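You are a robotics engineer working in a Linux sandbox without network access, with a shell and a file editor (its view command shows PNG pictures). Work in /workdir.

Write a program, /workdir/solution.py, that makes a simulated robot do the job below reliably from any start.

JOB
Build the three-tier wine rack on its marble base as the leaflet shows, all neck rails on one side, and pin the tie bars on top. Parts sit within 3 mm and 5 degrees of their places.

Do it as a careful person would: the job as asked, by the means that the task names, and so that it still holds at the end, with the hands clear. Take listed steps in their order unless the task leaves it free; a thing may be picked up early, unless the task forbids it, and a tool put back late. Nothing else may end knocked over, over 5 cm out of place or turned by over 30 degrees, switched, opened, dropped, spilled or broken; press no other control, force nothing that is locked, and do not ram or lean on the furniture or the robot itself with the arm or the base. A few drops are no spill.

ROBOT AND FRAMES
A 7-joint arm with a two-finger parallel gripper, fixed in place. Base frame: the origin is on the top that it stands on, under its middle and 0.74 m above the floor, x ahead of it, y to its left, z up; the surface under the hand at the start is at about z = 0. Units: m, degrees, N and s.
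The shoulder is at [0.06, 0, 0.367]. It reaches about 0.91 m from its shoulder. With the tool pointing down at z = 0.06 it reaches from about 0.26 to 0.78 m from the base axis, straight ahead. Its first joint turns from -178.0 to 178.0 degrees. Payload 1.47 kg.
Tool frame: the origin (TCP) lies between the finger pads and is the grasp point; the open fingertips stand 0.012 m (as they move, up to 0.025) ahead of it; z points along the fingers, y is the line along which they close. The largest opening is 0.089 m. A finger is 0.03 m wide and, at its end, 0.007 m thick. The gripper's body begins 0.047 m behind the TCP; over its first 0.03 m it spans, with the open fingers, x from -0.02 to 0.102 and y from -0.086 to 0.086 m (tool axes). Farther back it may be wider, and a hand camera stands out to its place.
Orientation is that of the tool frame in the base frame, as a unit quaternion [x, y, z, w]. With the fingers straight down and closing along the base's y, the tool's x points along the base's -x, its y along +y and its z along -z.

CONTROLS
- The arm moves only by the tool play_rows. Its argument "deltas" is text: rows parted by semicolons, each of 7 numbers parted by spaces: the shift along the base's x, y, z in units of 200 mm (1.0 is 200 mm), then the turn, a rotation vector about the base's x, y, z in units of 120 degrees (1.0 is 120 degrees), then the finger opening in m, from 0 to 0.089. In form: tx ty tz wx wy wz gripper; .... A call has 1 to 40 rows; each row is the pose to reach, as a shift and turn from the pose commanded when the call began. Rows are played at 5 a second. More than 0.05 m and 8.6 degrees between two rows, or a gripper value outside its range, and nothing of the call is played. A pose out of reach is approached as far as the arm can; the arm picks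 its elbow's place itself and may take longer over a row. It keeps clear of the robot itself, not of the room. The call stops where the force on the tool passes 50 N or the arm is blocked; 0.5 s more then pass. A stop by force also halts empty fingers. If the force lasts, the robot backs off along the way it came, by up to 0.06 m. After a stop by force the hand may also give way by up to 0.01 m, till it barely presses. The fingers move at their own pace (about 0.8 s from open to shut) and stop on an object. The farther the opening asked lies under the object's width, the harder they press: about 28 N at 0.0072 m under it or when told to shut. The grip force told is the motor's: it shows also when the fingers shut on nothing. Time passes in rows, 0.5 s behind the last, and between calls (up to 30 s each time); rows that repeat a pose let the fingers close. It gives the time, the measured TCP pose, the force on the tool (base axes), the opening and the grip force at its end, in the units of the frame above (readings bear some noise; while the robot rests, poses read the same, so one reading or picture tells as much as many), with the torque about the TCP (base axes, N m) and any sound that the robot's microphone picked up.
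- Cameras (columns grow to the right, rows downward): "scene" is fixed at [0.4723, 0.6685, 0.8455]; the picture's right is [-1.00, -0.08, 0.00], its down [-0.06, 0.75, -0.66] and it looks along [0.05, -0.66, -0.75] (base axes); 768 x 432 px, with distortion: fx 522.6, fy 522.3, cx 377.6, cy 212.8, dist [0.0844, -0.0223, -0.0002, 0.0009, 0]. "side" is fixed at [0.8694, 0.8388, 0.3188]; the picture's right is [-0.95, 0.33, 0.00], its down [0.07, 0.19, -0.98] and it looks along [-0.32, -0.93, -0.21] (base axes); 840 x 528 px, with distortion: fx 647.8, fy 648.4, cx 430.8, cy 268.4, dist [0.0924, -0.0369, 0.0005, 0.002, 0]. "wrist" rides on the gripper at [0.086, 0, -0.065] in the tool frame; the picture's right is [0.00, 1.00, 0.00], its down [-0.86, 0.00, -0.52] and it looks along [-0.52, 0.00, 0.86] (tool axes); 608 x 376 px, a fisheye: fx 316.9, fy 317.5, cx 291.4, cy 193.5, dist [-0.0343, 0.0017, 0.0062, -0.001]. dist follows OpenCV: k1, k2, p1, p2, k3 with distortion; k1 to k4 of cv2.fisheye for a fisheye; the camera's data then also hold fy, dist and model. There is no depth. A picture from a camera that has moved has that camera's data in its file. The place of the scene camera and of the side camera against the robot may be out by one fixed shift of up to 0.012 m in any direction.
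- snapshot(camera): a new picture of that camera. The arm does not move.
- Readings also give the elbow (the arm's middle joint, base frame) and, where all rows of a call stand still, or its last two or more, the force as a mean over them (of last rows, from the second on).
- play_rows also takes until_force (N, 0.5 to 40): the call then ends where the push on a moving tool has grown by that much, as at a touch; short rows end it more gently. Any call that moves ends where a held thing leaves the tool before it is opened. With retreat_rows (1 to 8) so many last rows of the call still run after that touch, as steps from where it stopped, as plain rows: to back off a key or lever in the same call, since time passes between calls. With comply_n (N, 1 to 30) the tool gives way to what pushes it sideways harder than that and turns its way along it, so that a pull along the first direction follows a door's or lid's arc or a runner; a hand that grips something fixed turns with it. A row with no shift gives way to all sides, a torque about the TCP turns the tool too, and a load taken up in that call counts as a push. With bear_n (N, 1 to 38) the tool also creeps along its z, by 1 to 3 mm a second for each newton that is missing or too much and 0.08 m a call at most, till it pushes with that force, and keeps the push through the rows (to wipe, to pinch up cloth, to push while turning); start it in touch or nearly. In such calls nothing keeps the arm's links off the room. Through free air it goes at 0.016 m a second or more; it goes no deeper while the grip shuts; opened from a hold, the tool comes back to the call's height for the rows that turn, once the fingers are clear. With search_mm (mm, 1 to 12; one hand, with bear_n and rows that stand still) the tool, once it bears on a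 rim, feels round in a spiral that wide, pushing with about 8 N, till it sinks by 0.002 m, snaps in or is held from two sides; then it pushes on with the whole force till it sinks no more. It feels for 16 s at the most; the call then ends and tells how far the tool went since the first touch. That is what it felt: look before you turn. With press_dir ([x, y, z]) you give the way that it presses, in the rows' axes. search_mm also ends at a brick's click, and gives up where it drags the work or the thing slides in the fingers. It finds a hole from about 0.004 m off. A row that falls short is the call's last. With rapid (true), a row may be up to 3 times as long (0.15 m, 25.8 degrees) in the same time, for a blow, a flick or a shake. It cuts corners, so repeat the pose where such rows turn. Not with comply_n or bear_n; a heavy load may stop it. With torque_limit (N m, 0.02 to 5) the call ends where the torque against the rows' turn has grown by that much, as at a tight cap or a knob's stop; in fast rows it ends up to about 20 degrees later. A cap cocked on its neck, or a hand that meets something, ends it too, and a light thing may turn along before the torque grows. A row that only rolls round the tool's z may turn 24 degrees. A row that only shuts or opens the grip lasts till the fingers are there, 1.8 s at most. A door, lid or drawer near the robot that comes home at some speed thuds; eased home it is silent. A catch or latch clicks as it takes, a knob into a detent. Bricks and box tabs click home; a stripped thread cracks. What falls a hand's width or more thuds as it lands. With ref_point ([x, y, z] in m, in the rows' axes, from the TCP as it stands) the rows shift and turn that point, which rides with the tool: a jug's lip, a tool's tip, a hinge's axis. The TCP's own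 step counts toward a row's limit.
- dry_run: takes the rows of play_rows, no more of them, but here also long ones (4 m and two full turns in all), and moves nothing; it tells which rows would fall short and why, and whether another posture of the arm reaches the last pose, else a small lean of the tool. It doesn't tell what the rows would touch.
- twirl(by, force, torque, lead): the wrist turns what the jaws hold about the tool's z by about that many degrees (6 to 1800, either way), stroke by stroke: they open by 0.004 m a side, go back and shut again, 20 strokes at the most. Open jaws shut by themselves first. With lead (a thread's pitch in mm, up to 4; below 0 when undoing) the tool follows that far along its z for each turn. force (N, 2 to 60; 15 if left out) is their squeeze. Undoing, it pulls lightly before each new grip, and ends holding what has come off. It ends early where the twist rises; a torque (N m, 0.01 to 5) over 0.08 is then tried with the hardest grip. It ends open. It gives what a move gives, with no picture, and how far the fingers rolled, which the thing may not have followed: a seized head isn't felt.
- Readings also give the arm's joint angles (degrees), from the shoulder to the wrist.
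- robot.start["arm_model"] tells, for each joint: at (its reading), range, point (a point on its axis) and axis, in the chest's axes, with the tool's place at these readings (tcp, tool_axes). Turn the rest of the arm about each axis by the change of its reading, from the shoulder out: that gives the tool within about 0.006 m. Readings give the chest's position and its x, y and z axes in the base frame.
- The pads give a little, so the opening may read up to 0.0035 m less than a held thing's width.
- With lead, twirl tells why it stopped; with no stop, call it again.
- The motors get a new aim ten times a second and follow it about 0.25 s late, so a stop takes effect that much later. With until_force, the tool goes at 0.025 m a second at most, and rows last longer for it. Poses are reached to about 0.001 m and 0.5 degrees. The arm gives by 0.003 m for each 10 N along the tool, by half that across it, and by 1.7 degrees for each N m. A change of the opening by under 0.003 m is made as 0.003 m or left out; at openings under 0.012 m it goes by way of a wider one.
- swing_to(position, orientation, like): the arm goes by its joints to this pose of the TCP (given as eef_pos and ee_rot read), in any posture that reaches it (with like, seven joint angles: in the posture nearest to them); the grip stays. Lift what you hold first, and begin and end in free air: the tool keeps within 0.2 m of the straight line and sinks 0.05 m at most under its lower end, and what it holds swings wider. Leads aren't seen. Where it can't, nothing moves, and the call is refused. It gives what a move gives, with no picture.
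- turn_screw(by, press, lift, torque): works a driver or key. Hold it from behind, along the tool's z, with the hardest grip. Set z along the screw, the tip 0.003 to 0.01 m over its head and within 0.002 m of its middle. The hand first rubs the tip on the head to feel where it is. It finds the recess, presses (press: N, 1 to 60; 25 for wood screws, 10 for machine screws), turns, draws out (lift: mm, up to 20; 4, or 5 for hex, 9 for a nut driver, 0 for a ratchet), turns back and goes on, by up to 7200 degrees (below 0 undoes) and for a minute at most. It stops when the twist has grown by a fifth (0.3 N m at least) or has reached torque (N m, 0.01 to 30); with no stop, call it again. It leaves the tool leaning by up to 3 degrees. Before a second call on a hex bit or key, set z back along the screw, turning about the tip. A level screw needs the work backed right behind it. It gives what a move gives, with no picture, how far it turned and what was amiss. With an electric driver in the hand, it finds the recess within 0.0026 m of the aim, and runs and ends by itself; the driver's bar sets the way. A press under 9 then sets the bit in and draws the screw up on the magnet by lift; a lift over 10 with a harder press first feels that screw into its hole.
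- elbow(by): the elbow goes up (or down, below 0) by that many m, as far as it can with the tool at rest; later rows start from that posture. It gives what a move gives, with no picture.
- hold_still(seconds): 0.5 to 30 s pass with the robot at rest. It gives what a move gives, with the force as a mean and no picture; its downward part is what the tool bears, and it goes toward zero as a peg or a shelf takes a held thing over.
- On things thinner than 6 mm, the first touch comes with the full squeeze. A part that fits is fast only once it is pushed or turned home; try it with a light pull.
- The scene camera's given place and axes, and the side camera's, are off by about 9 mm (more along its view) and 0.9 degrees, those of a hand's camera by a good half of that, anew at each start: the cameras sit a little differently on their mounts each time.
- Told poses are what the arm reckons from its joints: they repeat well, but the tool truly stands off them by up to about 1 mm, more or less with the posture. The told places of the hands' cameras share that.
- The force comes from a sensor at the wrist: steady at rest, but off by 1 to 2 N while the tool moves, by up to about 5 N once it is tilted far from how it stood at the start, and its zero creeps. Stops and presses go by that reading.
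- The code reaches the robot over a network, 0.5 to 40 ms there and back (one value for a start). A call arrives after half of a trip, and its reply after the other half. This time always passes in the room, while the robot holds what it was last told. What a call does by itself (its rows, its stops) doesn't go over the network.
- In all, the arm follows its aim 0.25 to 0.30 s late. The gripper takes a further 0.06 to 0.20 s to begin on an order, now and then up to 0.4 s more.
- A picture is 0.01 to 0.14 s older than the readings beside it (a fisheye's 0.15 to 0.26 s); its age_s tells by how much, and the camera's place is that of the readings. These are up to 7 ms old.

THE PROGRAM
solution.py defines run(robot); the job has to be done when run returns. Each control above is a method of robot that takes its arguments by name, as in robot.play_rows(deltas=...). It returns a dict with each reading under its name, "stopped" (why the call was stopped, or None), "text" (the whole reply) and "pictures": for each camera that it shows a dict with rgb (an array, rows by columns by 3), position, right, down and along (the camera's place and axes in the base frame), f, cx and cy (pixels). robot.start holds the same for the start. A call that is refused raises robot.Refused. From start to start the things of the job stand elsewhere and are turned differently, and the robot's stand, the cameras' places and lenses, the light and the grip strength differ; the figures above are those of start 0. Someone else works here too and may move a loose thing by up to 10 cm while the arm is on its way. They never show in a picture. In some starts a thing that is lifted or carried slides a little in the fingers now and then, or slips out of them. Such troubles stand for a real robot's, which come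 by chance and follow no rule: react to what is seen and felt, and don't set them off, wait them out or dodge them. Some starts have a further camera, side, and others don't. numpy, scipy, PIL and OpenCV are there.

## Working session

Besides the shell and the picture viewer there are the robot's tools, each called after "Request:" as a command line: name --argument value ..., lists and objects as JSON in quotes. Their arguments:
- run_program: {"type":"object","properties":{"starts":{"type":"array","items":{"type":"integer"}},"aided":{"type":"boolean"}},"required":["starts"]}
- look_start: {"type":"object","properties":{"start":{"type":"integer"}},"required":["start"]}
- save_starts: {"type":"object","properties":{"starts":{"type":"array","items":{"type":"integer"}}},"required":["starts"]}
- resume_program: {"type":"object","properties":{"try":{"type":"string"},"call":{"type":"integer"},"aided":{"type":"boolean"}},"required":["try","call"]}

Start 0 reads:
clock: 0.0
eef_pos: [0.4623, -0.0251, 0.2993]
ee_rot: [-0.001, 1.0, 0.0, 0.0]
contact_force: [0.0, 0.0, 0.0]
torque: [0.0, 0.0, 0.0]
opening: 0.0888
gripper_force: 0.1
joint angles: [85.3, 60.0, -109.9, 128.4, 54.8, 85.5, 132.9]
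elbow: [0.129, 0.24, 0.529]
chest position: [-0.0001, 0.0001, 0.367]
chest axes: [[1.0, -0.0004, 0.0], [0.0004, 1.0, 0.0], [0.0, 0.0, 1.0]]
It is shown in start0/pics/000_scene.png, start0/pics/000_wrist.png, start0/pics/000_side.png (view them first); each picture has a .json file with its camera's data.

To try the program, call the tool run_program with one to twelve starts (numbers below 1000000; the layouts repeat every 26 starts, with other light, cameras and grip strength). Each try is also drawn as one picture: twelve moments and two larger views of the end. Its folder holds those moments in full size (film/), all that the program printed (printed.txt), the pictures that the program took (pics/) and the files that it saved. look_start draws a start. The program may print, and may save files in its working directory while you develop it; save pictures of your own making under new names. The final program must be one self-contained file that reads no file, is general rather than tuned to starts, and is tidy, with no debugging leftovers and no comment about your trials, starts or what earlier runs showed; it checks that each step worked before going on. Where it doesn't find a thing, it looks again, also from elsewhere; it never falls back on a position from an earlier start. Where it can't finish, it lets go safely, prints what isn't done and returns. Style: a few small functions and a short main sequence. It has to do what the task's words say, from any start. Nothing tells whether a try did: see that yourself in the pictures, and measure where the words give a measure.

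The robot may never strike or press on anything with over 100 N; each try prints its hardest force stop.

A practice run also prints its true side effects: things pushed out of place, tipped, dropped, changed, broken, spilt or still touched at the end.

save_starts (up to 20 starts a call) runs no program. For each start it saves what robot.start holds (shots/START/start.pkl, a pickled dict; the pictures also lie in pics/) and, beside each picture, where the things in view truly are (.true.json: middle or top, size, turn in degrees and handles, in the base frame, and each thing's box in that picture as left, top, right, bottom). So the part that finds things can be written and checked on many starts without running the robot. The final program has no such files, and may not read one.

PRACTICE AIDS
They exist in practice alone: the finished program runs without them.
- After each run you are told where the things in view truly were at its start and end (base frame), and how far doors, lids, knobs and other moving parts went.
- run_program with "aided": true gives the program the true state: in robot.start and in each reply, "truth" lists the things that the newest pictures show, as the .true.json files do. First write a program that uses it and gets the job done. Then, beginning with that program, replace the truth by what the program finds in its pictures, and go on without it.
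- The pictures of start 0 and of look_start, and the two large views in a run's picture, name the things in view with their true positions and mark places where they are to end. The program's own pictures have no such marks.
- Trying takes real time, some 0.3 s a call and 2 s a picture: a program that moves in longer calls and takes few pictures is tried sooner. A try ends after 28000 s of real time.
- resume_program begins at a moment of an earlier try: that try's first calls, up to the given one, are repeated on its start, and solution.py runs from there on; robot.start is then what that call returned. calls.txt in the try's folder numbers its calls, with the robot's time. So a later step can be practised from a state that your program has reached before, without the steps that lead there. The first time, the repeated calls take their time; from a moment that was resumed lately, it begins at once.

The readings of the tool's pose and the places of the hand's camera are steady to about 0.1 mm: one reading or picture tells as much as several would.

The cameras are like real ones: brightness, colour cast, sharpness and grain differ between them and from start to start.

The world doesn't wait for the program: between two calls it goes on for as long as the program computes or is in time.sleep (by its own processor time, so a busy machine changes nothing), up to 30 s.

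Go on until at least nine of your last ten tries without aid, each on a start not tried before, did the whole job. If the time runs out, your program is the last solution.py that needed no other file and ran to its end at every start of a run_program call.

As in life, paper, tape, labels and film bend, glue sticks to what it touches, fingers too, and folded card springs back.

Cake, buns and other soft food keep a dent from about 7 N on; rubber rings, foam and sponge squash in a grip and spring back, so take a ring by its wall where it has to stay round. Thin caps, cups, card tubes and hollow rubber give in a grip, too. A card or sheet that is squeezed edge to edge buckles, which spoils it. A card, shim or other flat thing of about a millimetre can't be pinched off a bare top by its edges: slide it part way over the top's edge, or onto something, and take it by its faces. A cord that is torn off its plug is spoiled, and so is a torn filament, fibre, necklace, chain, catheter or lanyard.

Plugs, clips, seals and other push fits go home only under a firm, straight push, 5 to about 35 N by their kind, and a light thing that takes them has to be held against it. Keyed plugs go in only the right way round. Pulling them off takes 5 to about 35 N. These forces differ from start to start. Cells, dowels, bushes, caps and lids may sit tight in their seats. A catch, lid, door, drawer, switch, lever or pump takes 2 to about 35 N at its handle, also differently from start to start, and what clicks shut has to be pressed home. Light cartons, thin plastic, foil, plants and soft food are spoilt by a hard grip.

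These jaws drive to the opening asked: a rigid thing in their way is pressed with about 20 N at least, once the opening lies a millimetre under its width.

```bash
cd /workdir && ls -laR . | head -50 && cat start0/pics/*.json && nproc && free -g && python3 -V && pip list 2>/dev/null
```

```text
.:
total 16
drwxr-xr-x  4 agent agent 4096 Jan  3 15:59 .
drwxr-xr-x 22 root  root  4096 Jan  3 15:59 ..
drwxr-xr-x  2 agent agent 4096 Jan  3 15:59 pics
drwxr-xr-x  3 agent agent 4096 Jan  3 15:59 start0

./pics:
total 8
drwxr-xr-x 2 agent agent 4096 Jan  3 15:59 .
drwxr-xr-x 4 agent agent 4096 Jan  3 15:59 ..

./start0:
total 12
drwxr-xr-x 3 agent agent 4096 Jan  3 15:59 .
drwxr-xr-x 4 agent agent 4096 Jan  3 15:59 ..
drwxr-xr-x 2 agent agent 4096 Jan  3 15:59 pics

./start0/pics:
total 1504
drwxr-xr-x 2 agent agent   4096 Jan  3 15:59 .
drwxr-xr-x 3 agent agent   4096 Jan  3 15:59 ..
-rw-r--r-- 1 agent agent    278 Jan  1  1970 000_scene.json
-rw-r--r-- 1 agent agent 541045 Jan  1  1970 000_scene.png
-rw-r--r-- 1 agent agent    273 Jan  1  1970 000_side.json
-rw-r--r-- 1 agent agent 661439 Jan  1  1970 000_side.png
-rw-r--r-- 1 agent agent    272 Jan  1  1970 000_wrist.json
-rw-r--r-- 1 agent agent 307795 Jan  1  1970 000_wrist.png
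{"position": [0.4723, 0.6685, 0.8455], "right": [-0.9968, -0.0794, 0.0], "down": [-0.0595, 0.7466, -0.6626], "along": [0.0526, -0.6605, -0.7489], "f": 522.6, "cx": 377.6, "cy": 212.8, "fy": 522.3, "dist": [0.0844, -0.0223, -0.0002, 0.0009, 0], "model": "radial", "age_s": 0.072}{"position": [0.8694, 0.8388, 0.3188], "right": [-0.9454, 0.3259, 0.0], "down": [0.0669, 0.1942, -0.9787], "along": [-0.319, -0.9252, -0.2054], "f": 647.8, "cx": 430.8, "cy": 268.4, "fy": 648.4, "dist": [0.0924, -0.0369, 0.0005, 0.002, 0], "model": "radial", "age_s": 0.09}{"position": [0.3763, -0.026, 0.3646], "right": [-0.0027, 1.0, -0.0003], "down": [0.8552, 0.0025, 0.5183], "along": [0.5183, 0.0012, -0.8552], "f": 316.9, "cx": 291.4, "cy": 193.5, "fy": 317.5, "dist": [-0.0343, 0.0017, 0.0062, -0.001], "model": "fisheye", "age_s": 0.152}2
               total        used        free      shared  buff/cache   available
Mem:               3           0           3           0           0           3
Swap:              0           0           0
Python 3.13.15
```

View /workdir/start0/pics/000_scene.png

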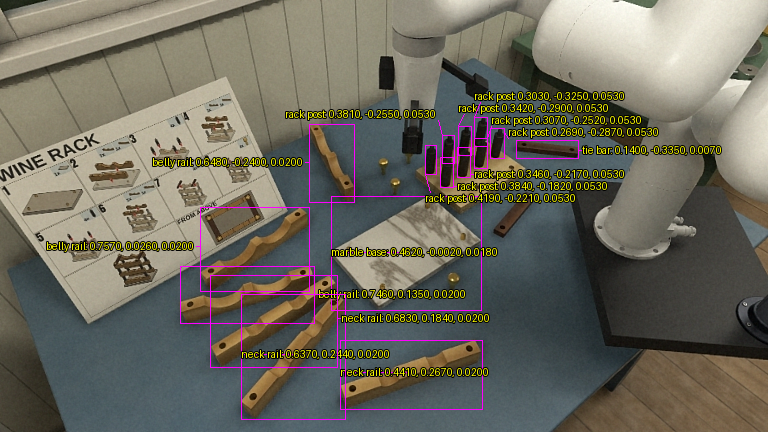

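View /workdir/start0/pics/000_wrist.png

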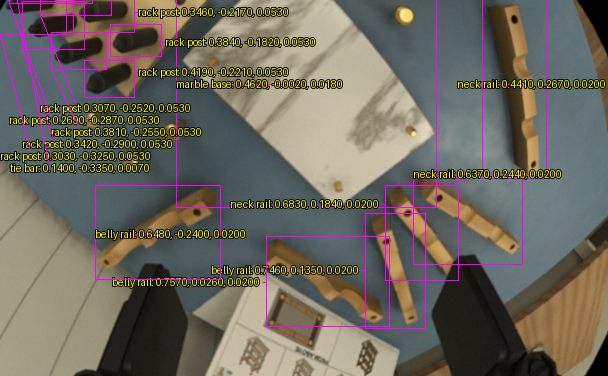

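View /workdir/start0/pics/000_side.png

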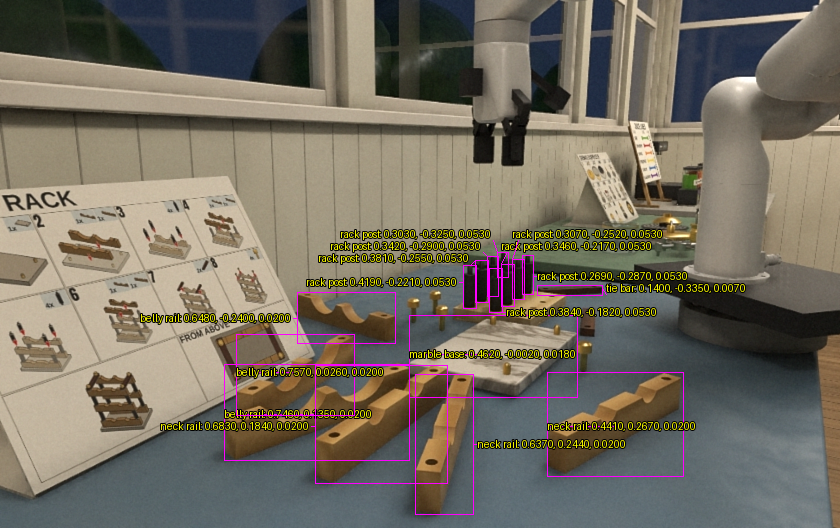

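Request:
save_starts --starts '[0,1,2,3,4,5,6,7,8,9,10,11,12]'

```text
shots/0: start.pkl, pics/000_scene.true.json, pics/000_wrist.true.json, pics/000_side.true.json
shots/1: start.pkl, pics/000_scene.true.json, pics/000_wrist.true.json, pics/000_side.true.json
shots/2: start.pkl, pics/000_scene.true.json, pics/000_wrist.true.json, pics/000_side.true.json
shots/3: start.pkl, pics/000_scene.true.json, pics/000_wrist.true.json, pics/000_side.true.json
shots/4: start.pkl, pics/000_scene.true.json, pics/000_wrist.true.json, pics/000_side.true.json
shots/5: start.pkl, pics/000_scene.true.json, pics/000_wrist.true.json, pics/000_side.true.json
shots/6: start.pkl, pics/000_scene.true.json, pics/000_wrist.true.json, pics/000_side.true.json
shots/7: start.pkl, pics/000_scene.true.json, pics/000_wrist.true.json, pics/000_side.true.json
shots/8: start.pkl, pics/000_scene.true.json, pics/000_wrist.true.json, pics/000_side.true.json
shots/9: start.pkl, pics/000_scene.true.json, pics/000_wrist.true.json, pics/000_side.true.json
shots/10: start.pkl, pics/000_scene.true.json, pics/000_wrist.true.json, pics/000_side.true.json
shots/11: start.pkl, pics/000_scene.true.json, pics/000_wrist.true.json, pics/000_side.true.json
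shots/12: start.pkl, pics/000_scene.true.json, pics/000_wrist.true.json, pics/000_side.true.json
```

```bash
cd /workdir && ls -R shots/0 && cat shots/0/pics/000_scene.true.json && python3 -c "
import pickle
d=pickle.load(open('shots/0/start.pkl','rb'))
for k,v in d.items():
    if k!='pictures': print(k, ':', v)
for k,v in d['pictures'].items():
    print(k,{a:(b if a!='rgb' else b.shape) for a,b in v.items()})
"
```

```text
shots/0:
pics
start.pkl

shots/0/pics:
000_scene.json
000_scene.png
000_scene.true.json
000_side.json
000_side.png
000_side.true.json
000_wrist.json
000_wrist.png
000_wrist.true.json
{"time_s": 0.0, "things": [{"name": "marble base", "centre": [0.462, -0.002, 0.018], "size": [0.26, 0.16, 0.035], "yaw": -139.0, "tilt": 0, "foot_top_z": [0.0, 0.035], "box": [331, 196, 481, 310]}, {"name": "neck rail", "centre": [0.441, 0.267, 0.02], "size": [0.236, 0.022, 0.04], "yaw": 24.0, "tilt": 0, "foot_top_z": [0.0, 0.04], "box": [340, 340, 482, 409]}, {"name": "belly rail", "centre": [0.746, 0.135, 0.02], "size": [0.236, 0.022, 0.04], "yaw": -156.0, "tilt": 0, "foot_top_z": [0.0, 0.04], "box": [180, 266, 314, 323]}, {"name": "rack post", "centre": [0.384, -0.182, 0.053], "size": [0.022, 0.022, 0.092], "yaw": -138.0, "tilt": 0, "foot_top_z": [0.007, 0.099], "box": [440, 157, 453, 187]}, {"name": "rack post", "centre": [0.346, -0.217, 0.053], "size": [0.022, 0.022, 0.092], "yaw": -138.0, "tilt": 0, "foot_top_z": [0.007, 0.099], "box": [457, 147, 470, 177]}, {"name": "rack post", "centre": [0.307, -0.252, 0.053], "size": [0.022, 0.022, 0.092], "yaw": -138.0, "tilt": 0, "foot_top_z": [0.007, 0.099], "box": [474, 138, 487, 168]}, {"name": "rack post", "centre": [0.269, -0.287, 0.053], "size": [0.022, 0.022, 0.092], "yaw": -138.0, "tilt": 0, "foot_top_z": [0.007, 0.099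], "box": [490, 128, 504, 158]}, {"name": "neck rail", "centre": [0.637, 0.244, 0.02], "size": [0.236, 0.022, 0.04], "yaw": -120.0, "tilt": 0, "foot_top_z": [0.0, 0.04], "box": [241, 294, 345, 419]}, {"name": "belly rail", "centre": [0.757, 0.026, 0.02], "size": [0.236, 0.022, 0.04], "yaw": 49.0, "tilt": 0, "foot_top_z": [0.0, 0.04], "box": [200, 207, 309, 291]}, {"name": "rack post", "centre": [0.419, -0.221, 0.053], "size": [0.022, 0.022, 0.092], "yaw": -138.0, "tilt": 0, "foot_top_z": [0.007, 0.099], "box": [425, 145, 436, 174]}, {"name": "rack post", "centre": [0.381, -0.255, 0.053], "size": [0.022, 0.022, 0.092], "yaw": -138.0, "tilt": 0, "foot_top_z": [0.007, 0.099], "box": [442, 135, 454, 163]}, {"name": "rack post", "centre": [0.342, -0.29, 0.053], "size": [0.022, 0.022, 0.092], "yaw": -138.0, "tilt": 0, "foot_top_z": [0.007, 0.099], "box": [458, 126, 471, 155]}, {"name": "rack post", "centre": [0.303, -0.325, 0.053], "size": [0.022, 0.022, 0.092], "yaw": -138.0, "tilt": 0, "foot_top_z": [0.007, 0.099], "box": [474, 117, 487, 146]}, {"name": "neck rail", "centre": [0.683, 0.184, 0.02], "size": [0.236, 0.022, 0.04], "yaw": -138.0, "tilt": 0, "foot_top_z": [0.0, 0.04], "box": [210, 275, 337, 367]}, {"name": "belly rail", "centre": [0.648, -0.24, 0.02], "size": [0.236, 0.022, 0.04], "yaw": 118.0, "tilt": 0, "foot_top_z": [0.0, 0.04], "box": [309, 124, 354, 202]}, {"name": "tie bar", "centre": [0.14, -0.335, 0.007], "size": [0.138, 0.024, 0.014], "yaw": 174.0, "tilt": 0, "foot_top_z": [0.0, 0.014], "box": [516, 140, 578, 158]}]}stopped : None
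text : clock: 0.0
eef_pos: [0.4623, -0.0251, 0.2993]
ee_rot: [-0.001, 1.0, 0.0, 0.0]
contact_force: [0.0, 0.0, 0.0]
torque: [0.0, 0.0, 0.0]
opening: 0.0888
gripper_force: 0.1
joint angles: [85.3, 60.0, -109.9, 128.4, 54.8, 85.5, 132.9]
elbow: [0.129, 0.24, 0.529]
chest position: [-0.0001, 0.0001, 0.367]
chest axes: [[1.0, -0.0004, 0.0], [0.0004, 1.0, 0.0], [0.0, 0.0, 1.0]]
clock : 0.0
eef_pos : [0.4623, -0.0251, 0.2993]
ee_rot : [-0.001, 1.0, 0.0, 0.0]
contact_force : [0.0, 0.0, 0.0]
torque : [0.0, 0.0, 0.0]
opening : 0.0888
gripper_force : 0.1
joint angles : [85.3, 60.0, -109.9, 128.4, 54.8, 85.5, 132.9]
elbow : [0.129, 0.24, 0.529]
chest position : [-0.0001, 0.0001, 0.367]
chest axes : [[1.0, -0.0004, 0.0], [0.0004, 1.0, 0.0], [0.0, 0.0, 1.0]]
arm_model : {'at': [85.28, 59.99, -109.89, 128.41, 54.78, 85.46, 132.85], 'range': [[-175.0, 175.0], [-116.0, 118.0], [-175.0, 175.0], [-3.0, 181.0], [-175.0, 175.0], [-95.0, 178.0], [-175.0, 175.0]], 'point': [[0.06, 0.0, 0.0], [0.06, 0.0, 0.0], [0.0809, 0.2529, 0.1466], [0.1294, 0.2399, 0.1621], [0.4107, 0.0305, 0.1792], [0.4107, 0.0305, 0.1792], [0.4624, -0.0251, 0.0821]], 'axis': [[0.0, 0.0, 1.0], [-0.9966, 0.0824, 0.0], [0.0713, 0.863, 0.5002], [0.3777, 0.4407, -0.8143], [0.679, -0.7297, -0.08], [0.7321, 0.6812, 0.0001], [-0.0006, 0.0007, -1.0]], 'slides': [False, False, False, False, False, False, False], 'tcp': [0.4623, -0.025, -0.0677], 'tool_axes': [[-1.0, -0.0015, 0.0006], [-0.0015, 1.0, 0.0007], [-0.0006, 0.0007, -1.0]]}
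scene {'position': array([0.4723, 0.6685, 0.8455]), 'right': array([-0.9968, -0.0794,  0.    ]), 'down': array([-0.0595,  0.7466, -0.6626]), 'along': array([ 0.0526, -0.6605, -0.7489]), 'f': 522.6, 'cx': 377.6, 'cy': 212.8, 'fy': 522.3, 'dist': array([ 0.0844, -0.0223, -0.0002,  0.0009,  0.    ]), 'model': 'radial', 'age_s': 0.072, 'rgb': (432, 768, 3)}
wrist {'position': array([ 0.3763, -0.026 ,  0.3646]), 'right': array([-2.7e-03,  1.0e+00, -3.0e-04]), 'down': array([0.8552, 0.0025, 0.5183]), 'along': array([ 0.5183,  0.0012, -0.8552]), 'f': 316.9, 'cx': 291.4, 'cy': 193.5, 'fy': 317.5, 'dist': array([-0.0343,  0.0017,  0.0062, -0.001 ]), 'model': 'fisheye', 'age_s': 0.152, 'rgb': (376, 608, 3)}
side {'position': array([0.8694, 0.8388, 0.3188]), 'right': array([-0.9454,  0.3259,  0.    ]), 'down': array([ 0.0669,  0.1942, -0.9787]), 'along': array([-0.319 , -0.9252, -0.2054]), 'f': 647.8, 'cx': 430.8, 'cy': 268.4, 'fy': 648.4, 'dist': array([ 0.0924, -0.0369,  0.0005,  0.002 ,  0.    ]), 'model': 'radial', 'age_s': 0.09, 'rgb': (528, 840, 3)}
```

Request:
save_starts --starts '[13,14,15,16,17,18,19,20,21,22,23,24,25]'

```text
shots/13: start.pkl, pics/000_scene.true.json, pics/000_wrist.true.json, pics/000_side.true.json
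shots/14: start.pkl, pics/000_scene.true.json, pics/000_wrist.true.json, pics/000_side.true.json
shots/15: start.pkl, pics/000_scene.true.json, pics/000_wrist.true.json, pics/000_side.true.json
shots/16: start.pkl, pics/000_scene.true.json, pics/000_wrist.true.json, pics/000_side.true.json
shots/17: start.pkl, pics/000_scene.true.json, pics/000_wrist.true.json, pics/000_side.true.json
shots/18: start.pkl, pics/000_scene.true.json, pics/000_wrist.true.json, pics/000_side.true.json
shots/19: start.pkl, pics/000_scene.true.json, pics/000_wrist.true.json, pics/000_side.true.json
shots/20: start.pkl, pics/000_scene.true.json, pics/000_wrist.true.json, pics/000_side.true.json
shots/21: start.pkl, pics/000_scene.true.json, pics/000_wrist.true.json, pics/000_side.true.json
shots/22: start.pkl, pics/000_scene.true.json, pics/000_wrist.true.json, pics/000_side.true.json
shots/23: start.pkl, pics/000_scene.true.json, pics/000_wrist.true.json, pics/000_side.true.json
shots/24: start.pkl, pics/000_scene.true.json, pics/000_wrist.true.json, pics/000_side.true.json
shots/25: start.pkl, pics/000_scene.true.json, pics/000_wrist.true.json, pics/000_side.true.json
```

```bash
cd /workdir && mkdir -p v && python3 -c "
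import pickle,json,glob,os
import numpy as np, cv2
for s in range(26):
    d=pickle.load(open(f'shots/{s}/start.pkl','rb'))
    names={}
    for f in glob.glob(f'shots/{s}/pics/*.true.json'):
        for t in json.load(open(f))['things']:
            names[(t['name'],tuple(t['centre']))]=t
    from collections import Counter
    print(s,d['eef_pos'],d['joint angles'],{k:(v['rgb'].shape[:2],np.round(v['position'],2).tolist(),v['f']) for k,v in d['pictures'].items()},dict(Counter(k[0] for k in names)))
"
python3 -c "
import cv2
im=cv2.imread('/workdir/shots/0/pics/000_side.png');cv2.imwrite('/workdir/v/a.png',cv2.resize(im[160:510,0:330],None,fx=3.5,fy=3.5,interpolation=cv2.INTER_CUBIC))
im=cv2.imread('/workdir/shots/0/pics/000_scene.png');cv2.imwrite('/workdir/v/b.png',cv2.resize(im,None,fx=2,fy=2,interpolation=cv2.INTER_CUBIC))
"
```

```text
0 [0.4623, -0.0251, 0.2993] [85.3, 60.0, -109.9, 128.4, 54.8, 85.5, 132.9] {'scene': ((432, 768), [0.47, 0.67, 0.85], 522.6), 'wrist': ((376, 608), [0.38, -0.03, 0.36], 316.9), 'side': ((528, 840), [0.87, 0.84, 0.32], 647.8)} {'marble base': 1, 'neck rail': 3, 'belly rail': 3, 'rack post': 8, 'tie bar': 1}
1 [0.2659, -0.4191, 0.346] [-64.0, -1.2, 0.2, 115.1, 0.0, 66.0, 116.2] {'scene': ((432, 768), [1.4, 0.16, 0.9], 575.8), 'wrist': ((376, 608), [0.18, -0.42, 0.41], 316.9), 'side': ((528, 840), [1.34, -0.13, 0.36], 702.5)} {'marble base': 1, 'neck rail': 3, 'belly rail': 3, 'rack post': 8, 'tie bar': 1}
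2 [0.4593, -0.0606, 0.3147] [-96.4, -52.6, 69.0, 127.5, 48.5, 81.7, 131.9] {'scene': ((432, 768), [1.28, -0.02, 0.69], 530.5), 'wrist': ((376, 608), [0.37, -0.06, 0.38], 316.9), 'side': ((528, 840), [2.05, 0.18, 0.73], 702.5)} {'marble base': 1, 'neck rail': 3, 'belly rail': 3, 'rack post': 8, 'tie bar': 1}
3 [0.2399, 0.446, 0.3099] [62.3, 3.1, 5.7, 116.2, -0.4, 60.6, -111.9] {'scene': ((432, 768), [-0.25, 0.84, 0.84], 462.1), 'wrist': ((376, 608), [0.15, 0.45, 0.38], 316.9), 'side': ((528, 840), [-0.08, 1.25, 0.32], 702.5)} {'marble base': 1, 'neck rail': 3, 'belly rail': 3, 'rack post': 8, 'tie bar': 1}
4 [0.4509, 0.1033, 0.3268] [92.9, -36.9, -65.9, 127.8, -35.1, 72.9, -136.1] {'scene': ((432, 768), [0.96, 0.55, 0.95], 385.7), 'wrist': ((376, 608), [0.36, 0.1, 0.39], 316.9), 'side': ((528, 840), [1.38, 1.11, 0.45], 702.5)} {'marble base': 1, 'neck rail': 3, 'belly rail': 3, 'rack post': 8, 'tie bar': 1}
5 [0.1537, -0.4643, 0.2418] [-73.8, 6.8, -4.8, 123.6, 0.6, 49.7, 100.9] {'scene': ((432, 768), [1.04, -0.06, 0.93], 463.8), 'wrist': ((376, 608), [0.07, -0.46, 0.31], 316.9), 'side': ((528, 840), [1.19, 0.3, 0.42], 701.1)} {'marble base': 1, 'neck rail': 3, 'belly rail': 3, 'rack post': 8, 'tie bar': 1}
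6 [0.297, -0.2748, 0.2546] [-54.7, -15.0, 5.4, 145.2, 1.7, 49.7, 129.3] {'scene': ((432, 768), [1.35, 0.49, 0.96], 575.8), 'wrist': ((376, 608), [0.21, -0.28, 0.32], 316.9), 'side': ((528, 840), [1.18, 0.51, 0.39], 643.0)} {'marble base': 1, 'neck rail': 3, 'belly rail': 3, 'rack post': 8, 'tie bar': 1}
7 [0.4625, -0.0179, 0.2573] [81.1, -38.9, -76.3, 134.4, -42.7, 64.0, -149.4] {'scene': ((432, 768), [1.3, 0.04, 0.71], 497.7), 'wrist': ((376, 608), [0.38, -0.02, 0.32], 316.9), 'side': ((528, 840), [1.98, 0.66, 0.57], 702.5)} {'marble base': 1, 'neck rail': 3, 'belly rail': 3, 'rack post': 8, 'tie bar': 1}
8 [0.4589, -0.0543, 0.2918] [-95.4, -52.2, 71.6, 130.0, 50.0, 78.4, 132.6] {'scene': ((432, 768), [1.12, 0.38, 0.78], 481.5), 'wrist': ((376, 608), [0.37, -0.05, 0.36], 316.9), 'side': ((528, 840), [1.7, 0.42, 0.47], 702.5)} {'marble base': 1, 'neck rail': 3, 'belly rail': 3, 'rack post': 8, 'tie bar': 1}
9 [0.4621, 0.0267, 0.2796] [79.5, -29.9, -69.6, 133.6, -32.0, 61.8, -150.8] {'scene': ((432, 768), [0.77, 1.19, 0.87], 575.8), 'wrist': ((376, 608), [0.38, 0.03, 0.35], 316.9), 'side': ((528, 840), [1.08, 2.16, 0.81], 702.5)} {'marble base': 1, 'neck rail': 3, 'belly rail': 3, 'rack post': 8, 'tie bar': 1}
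10 [0.3415, -0.3689, 0.2704] [-51.5, 2.6, -1.2, 123.6, 0.0, 53.7, 127.3] {'scene': ((432, 768), [1.16, 0.14, 0.86], 421.9), 'wrist': ((376, 608), [0.26, -0.37, 0.34], 316.9), 'side': ((528, 840), [1.64, 0.5, 0.45], 702.5)} {'marble base': 1, 'neck rail': 3, 'belly rail': 3, 'rack post': 8, 'tie bar': 1}
11 [0.4612, -0.0362, 0.2627] [79.8, -43.0, -75.7, 133.5, -45.7, 67.6, -149.7] {'scene': ((432, 768), [1.29, 0.07, 0.67], 510.6), 'wrist': ((376, 608), [0.38, -0.04, 0.33], 316.9), 'side': ((528, 840), [1.39, 0.73, 0.55], 702.5)} {'marble base': 1, 'neck rail': 3, 'belly rail': 3, 'rack post': 8, 'tie bar': 1}
12 [0.2069, -0.4861, 0.2524] [-68.3, 11.9, -5.2, 115.1, 1.4, 53.0, 105.8] {'scene': ((432, 768), [0.96, 0.27, 0.91], 428.0), 'wrist': ((376, 608), [0.12, -0.49, 0.32], 316.9), 'side': ((528, 840), [1.14, 0.54, 0.36], 624.6)} {'marble base': 1, 'neck rail': 3, 'belly rail': 3, 'rack post': 8, 'tie bar': 1}
13 [0.4023, -0.3501, 0.2839] [-41.2, 6.3, -4.6, 116.8, 0.6, 56.9, 133.9] {'scene': ((432, 768), [1.43, 0.54, 0.87], 575.8), 'wrist': ((376, 608), [0.32, -0.35, 0.35], 316.9), 'side': ((528, 840), [1.46, 0.13, 0.33], 692.1)} {'marble base': 1, 'neck rail': 3, 'belly rail': 3, 'rack post': 8, 'tie bar': 1}
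14 [-0.0269, -0.4003, 0.2786] [-106.5, -8.0, 4.1, 134.1, 0.7, 53.9, 77.1] {'scene': ((432, 768), [1.19, -0.09, 0.72], 435.4), 'wrist': ((376, 608), [-0.11, -0.4, 0.34], 316.9), 'side': ((528, 840), [1.35, 0.5, 0.63], 702.5)} {'marble base': 1, 'neck rail': 3, 'belly rail': 3, 'rack post': 8, 'tie bar': 1}
15 [0.4894, -0.2141, 0.2521] [-21.6, 6.9, -5.0, 121.6, 0.8, 51.5, 153.0] {'scene': ((432, 768), [1.57, 0.28, 0.88], 575.8), 'wrist': ((376, 608), [0.4, -0.21, 0.32], 316.9), 'side': ((528, 840), [1.84, 0.85, 0.63], 702.5)} {'marble base': 1, 'neck rail': 3, 'belly rail': 3, 'rack post': 8, 'tie bar': 1}
16 [0.2576, -0.2979, 0.3077] [-60.8, -20.5, 4.1, 140.7, 1.7, 59.9, 122.1] {'scene': ((432, 768), [1.27, 0.12, 0.78], 524.6), 'wrist': ((376, 608), [0.17, -0.3, 0.37], 316.9), 'side': ((528, 840), [1.84, 0.83, 0.74], 702.5)} {'marble base': 1, 'neck rail': 3, 'belly rail': 3, 'rack post': 8, 'tie bar': 1}
17 [0.421, -0.1921, 0.3322] [-50.5, -12.5, 21.0, 128.4, 5.0, 63.4, 147.9] {'scene': ((432, 768), [1.57, 0.37, 0.9], 575.8), 'wrist': ((376, 608), [0.33, -0.19, 0.4], 316.9), 'side': ((528, 840), [2.43, 0.73, 1.08], 702.5)} {'marble base': 1, 'neck rail': 3, 'belly rail': 3, 'rack post': 8, 'tie bar': 1}
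18 [0.4621, 0.0266, 0.2808] [79.1, -29.6, -69.3, 133.5, -31.6, 61.8, -151.1] {'scene': ((432, 768), [1.2, -0.08, 0.8], 436.4), 'wrist': ((376, 608), [0.38, 0.03, 0.35], 316.9), 'side': ((528, 840), [1.66, 0.24, 0.51], 702.5)} {'marble base': 1, 'neck rail': 3, 'belly rail': 3, 'rack post': 8, 'tie bar': 1}
19 [0.3783, -0.2757, 0.321] [-48.3, -8.8, 7.1, 127.5, 1.3, 61.2, 138.1] {'scene': ((432, 768), [1.25, 0.2, 0.71], 461.5), 'wrist': ((376, 608), [0.29, -0.28, 0.38], 316.9), 'side': ((528, 840), [1.08, 0.62, 0.32], 681.2)} {'marble base': 1, 'neck rail': 3, 'belly rail': 3, 'rack post': 8, 'tie bar': 1}
20 [0.4004, 0.1756, 0.3321] [72.7, -22.5, -40.8, 132.7, -16.0, 65.6, -139.1] {'scene': ((432, 768), [0.1, 1.19, 0.69], 454.9), 'wrist': ((376, 608), [0.31, 0.18, 0.4], 316.9), 'side': ((528, 840), [-0.38, 1.5, 0.47], 702.5)} {'marble base': 1, 'neck rail': 3, 'belly rail': 3, 'rack post': 8, 'tie bar': 1}
21 [0.1675, -0.4145, 0.291] [-78.6, -5.5, 3.1, 129.2, 0.4, 56.3, 104.2] {'scene': ((432, 768), [1.22, 0.5, 0.65], 569.5), 'wrist': ((376, 608), [0.08, -0.41, 0.36], 316.9), 'side': ((528, 840), [2.08, 0.57, 0.71], 702.5)} {'marble base': 1, 'neck rail': 3, 'belly rail': 3, 'rack post': 8, 'tie bar': 1}
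22 [0.4931, 0.2056, 0.2459] [0.4, 8.2, 25.7, 122.1, -4.6, 50.5, -151.3] {'scene': ((432, 768), [0.88, 0.67, 0.92], 421.1), 'wrist': ((376, 608), [0.41, 0.21, 0.31], 316.9), 'side': ((528, 840), [0.79, 1.06, 0.35], 702.5)} {'marble base': 1, 'neck rail': 3, 'belly rail': 3, 'rack post': 8, 'tie bar': 1}
23 [0.184, 0.4753, 0.3203] [69.6, 4.5, 6.0, 112.8, -0.5, 62.7, -104.3] {'scene': ((432, 768), [0.38, 0.98, 0.98], 412.7), 'wrist': ((376, 608), [0.1, 0.47, 0.39], 316.9), 'side': ((528, 840), [0.29, 1.36, 0.41], 607.0)} {'marble base': 1, 'neck rail': 3, 'belly rail': 3, 'rack post': 8, 'tie bar': 1}
24 [0.3364, -0.3881, 0.3137] [-54.7, 2.1, 0.1, 116.7, 0.0, 61.2, 125.4] {'scene': ((432, 768), [1.32, -0.03, 0.65], 519.3), 'wrist': ((376, 608), [0.25, -0.39, 0.38], 316.9), 'side': ((528, 840), [1.92, 0.51, 0.79], 702.5)} {'marble base': 1, 'neck rail': 3, 'belly rail': 3, 'rack post': 8, 'tie bar': 1}
25 [0.5281, -0.0808, 0.2587] [66.3, 48.8, -91.4, 118.2, 52.0, 72.8, 133.4] {'scene': ((432, 768), [0.58, 0.89, 0.79], 459.1), 'wrist': ((376, 608), [0.44, -0.08, 0.32], 316.9), 'side': ((528, 840), [1.0, 1.33, 0.45], 702.5)} {'marble base': 1, 'neck rail': 3, 'belly rail': 3, 'rack post': 8, 'tie bar': 1}
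```

View /workdir/v/a.png

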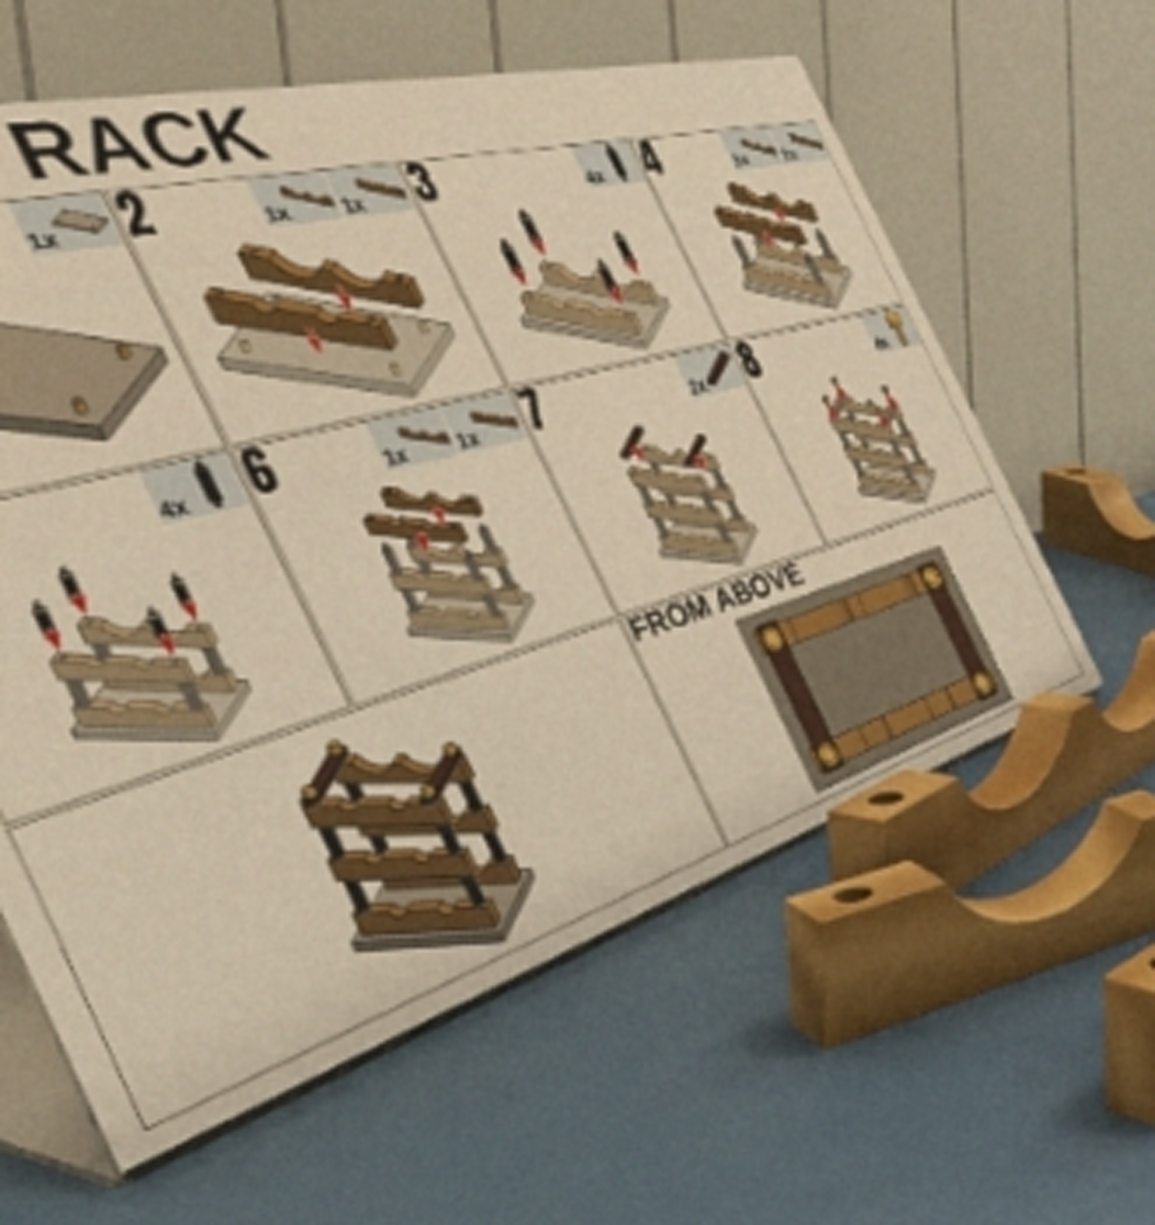

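View /workdir/v/b.png

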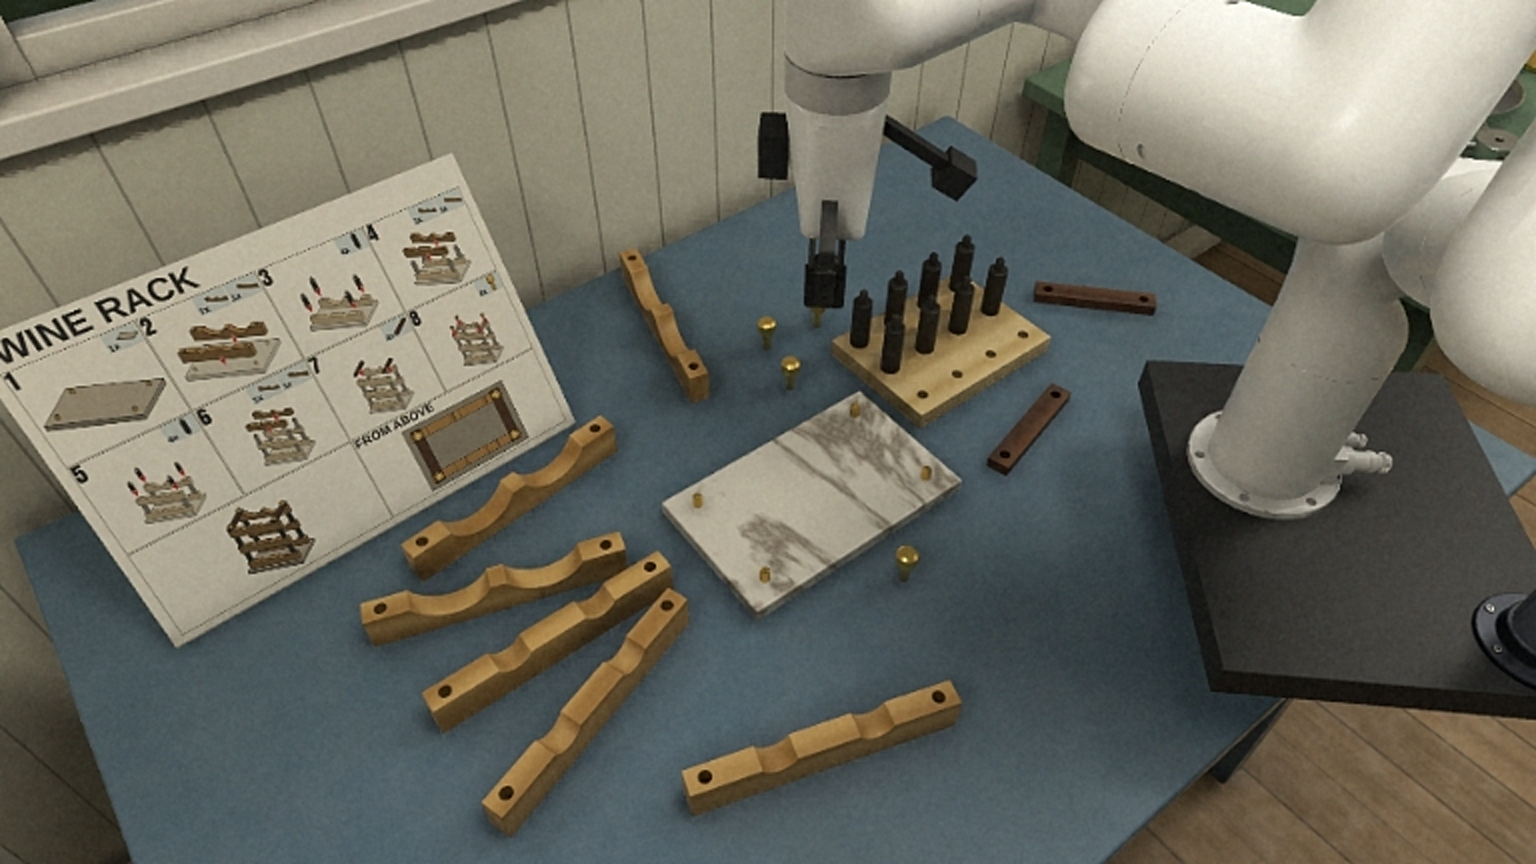

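```bash
cd /workdir && python3 -c "
import cv2, numpy as np
for k in range(0,26,4):
    ims=[cv2.imread(f'shots/{min(s,25)}/pics/000_scene.png') for s in range(k,k+4)]
    for i,im in enumerate(ims): cv2.putText(im,str(k+i),(10,30),0,1,(0,0,255),2)
    cv2.imwrite(f'v/m{k}.png',np.vstack([np.hstack(ims[:2]),np.hstack(ims[2:])]))
"
```

```text
(no output)
```

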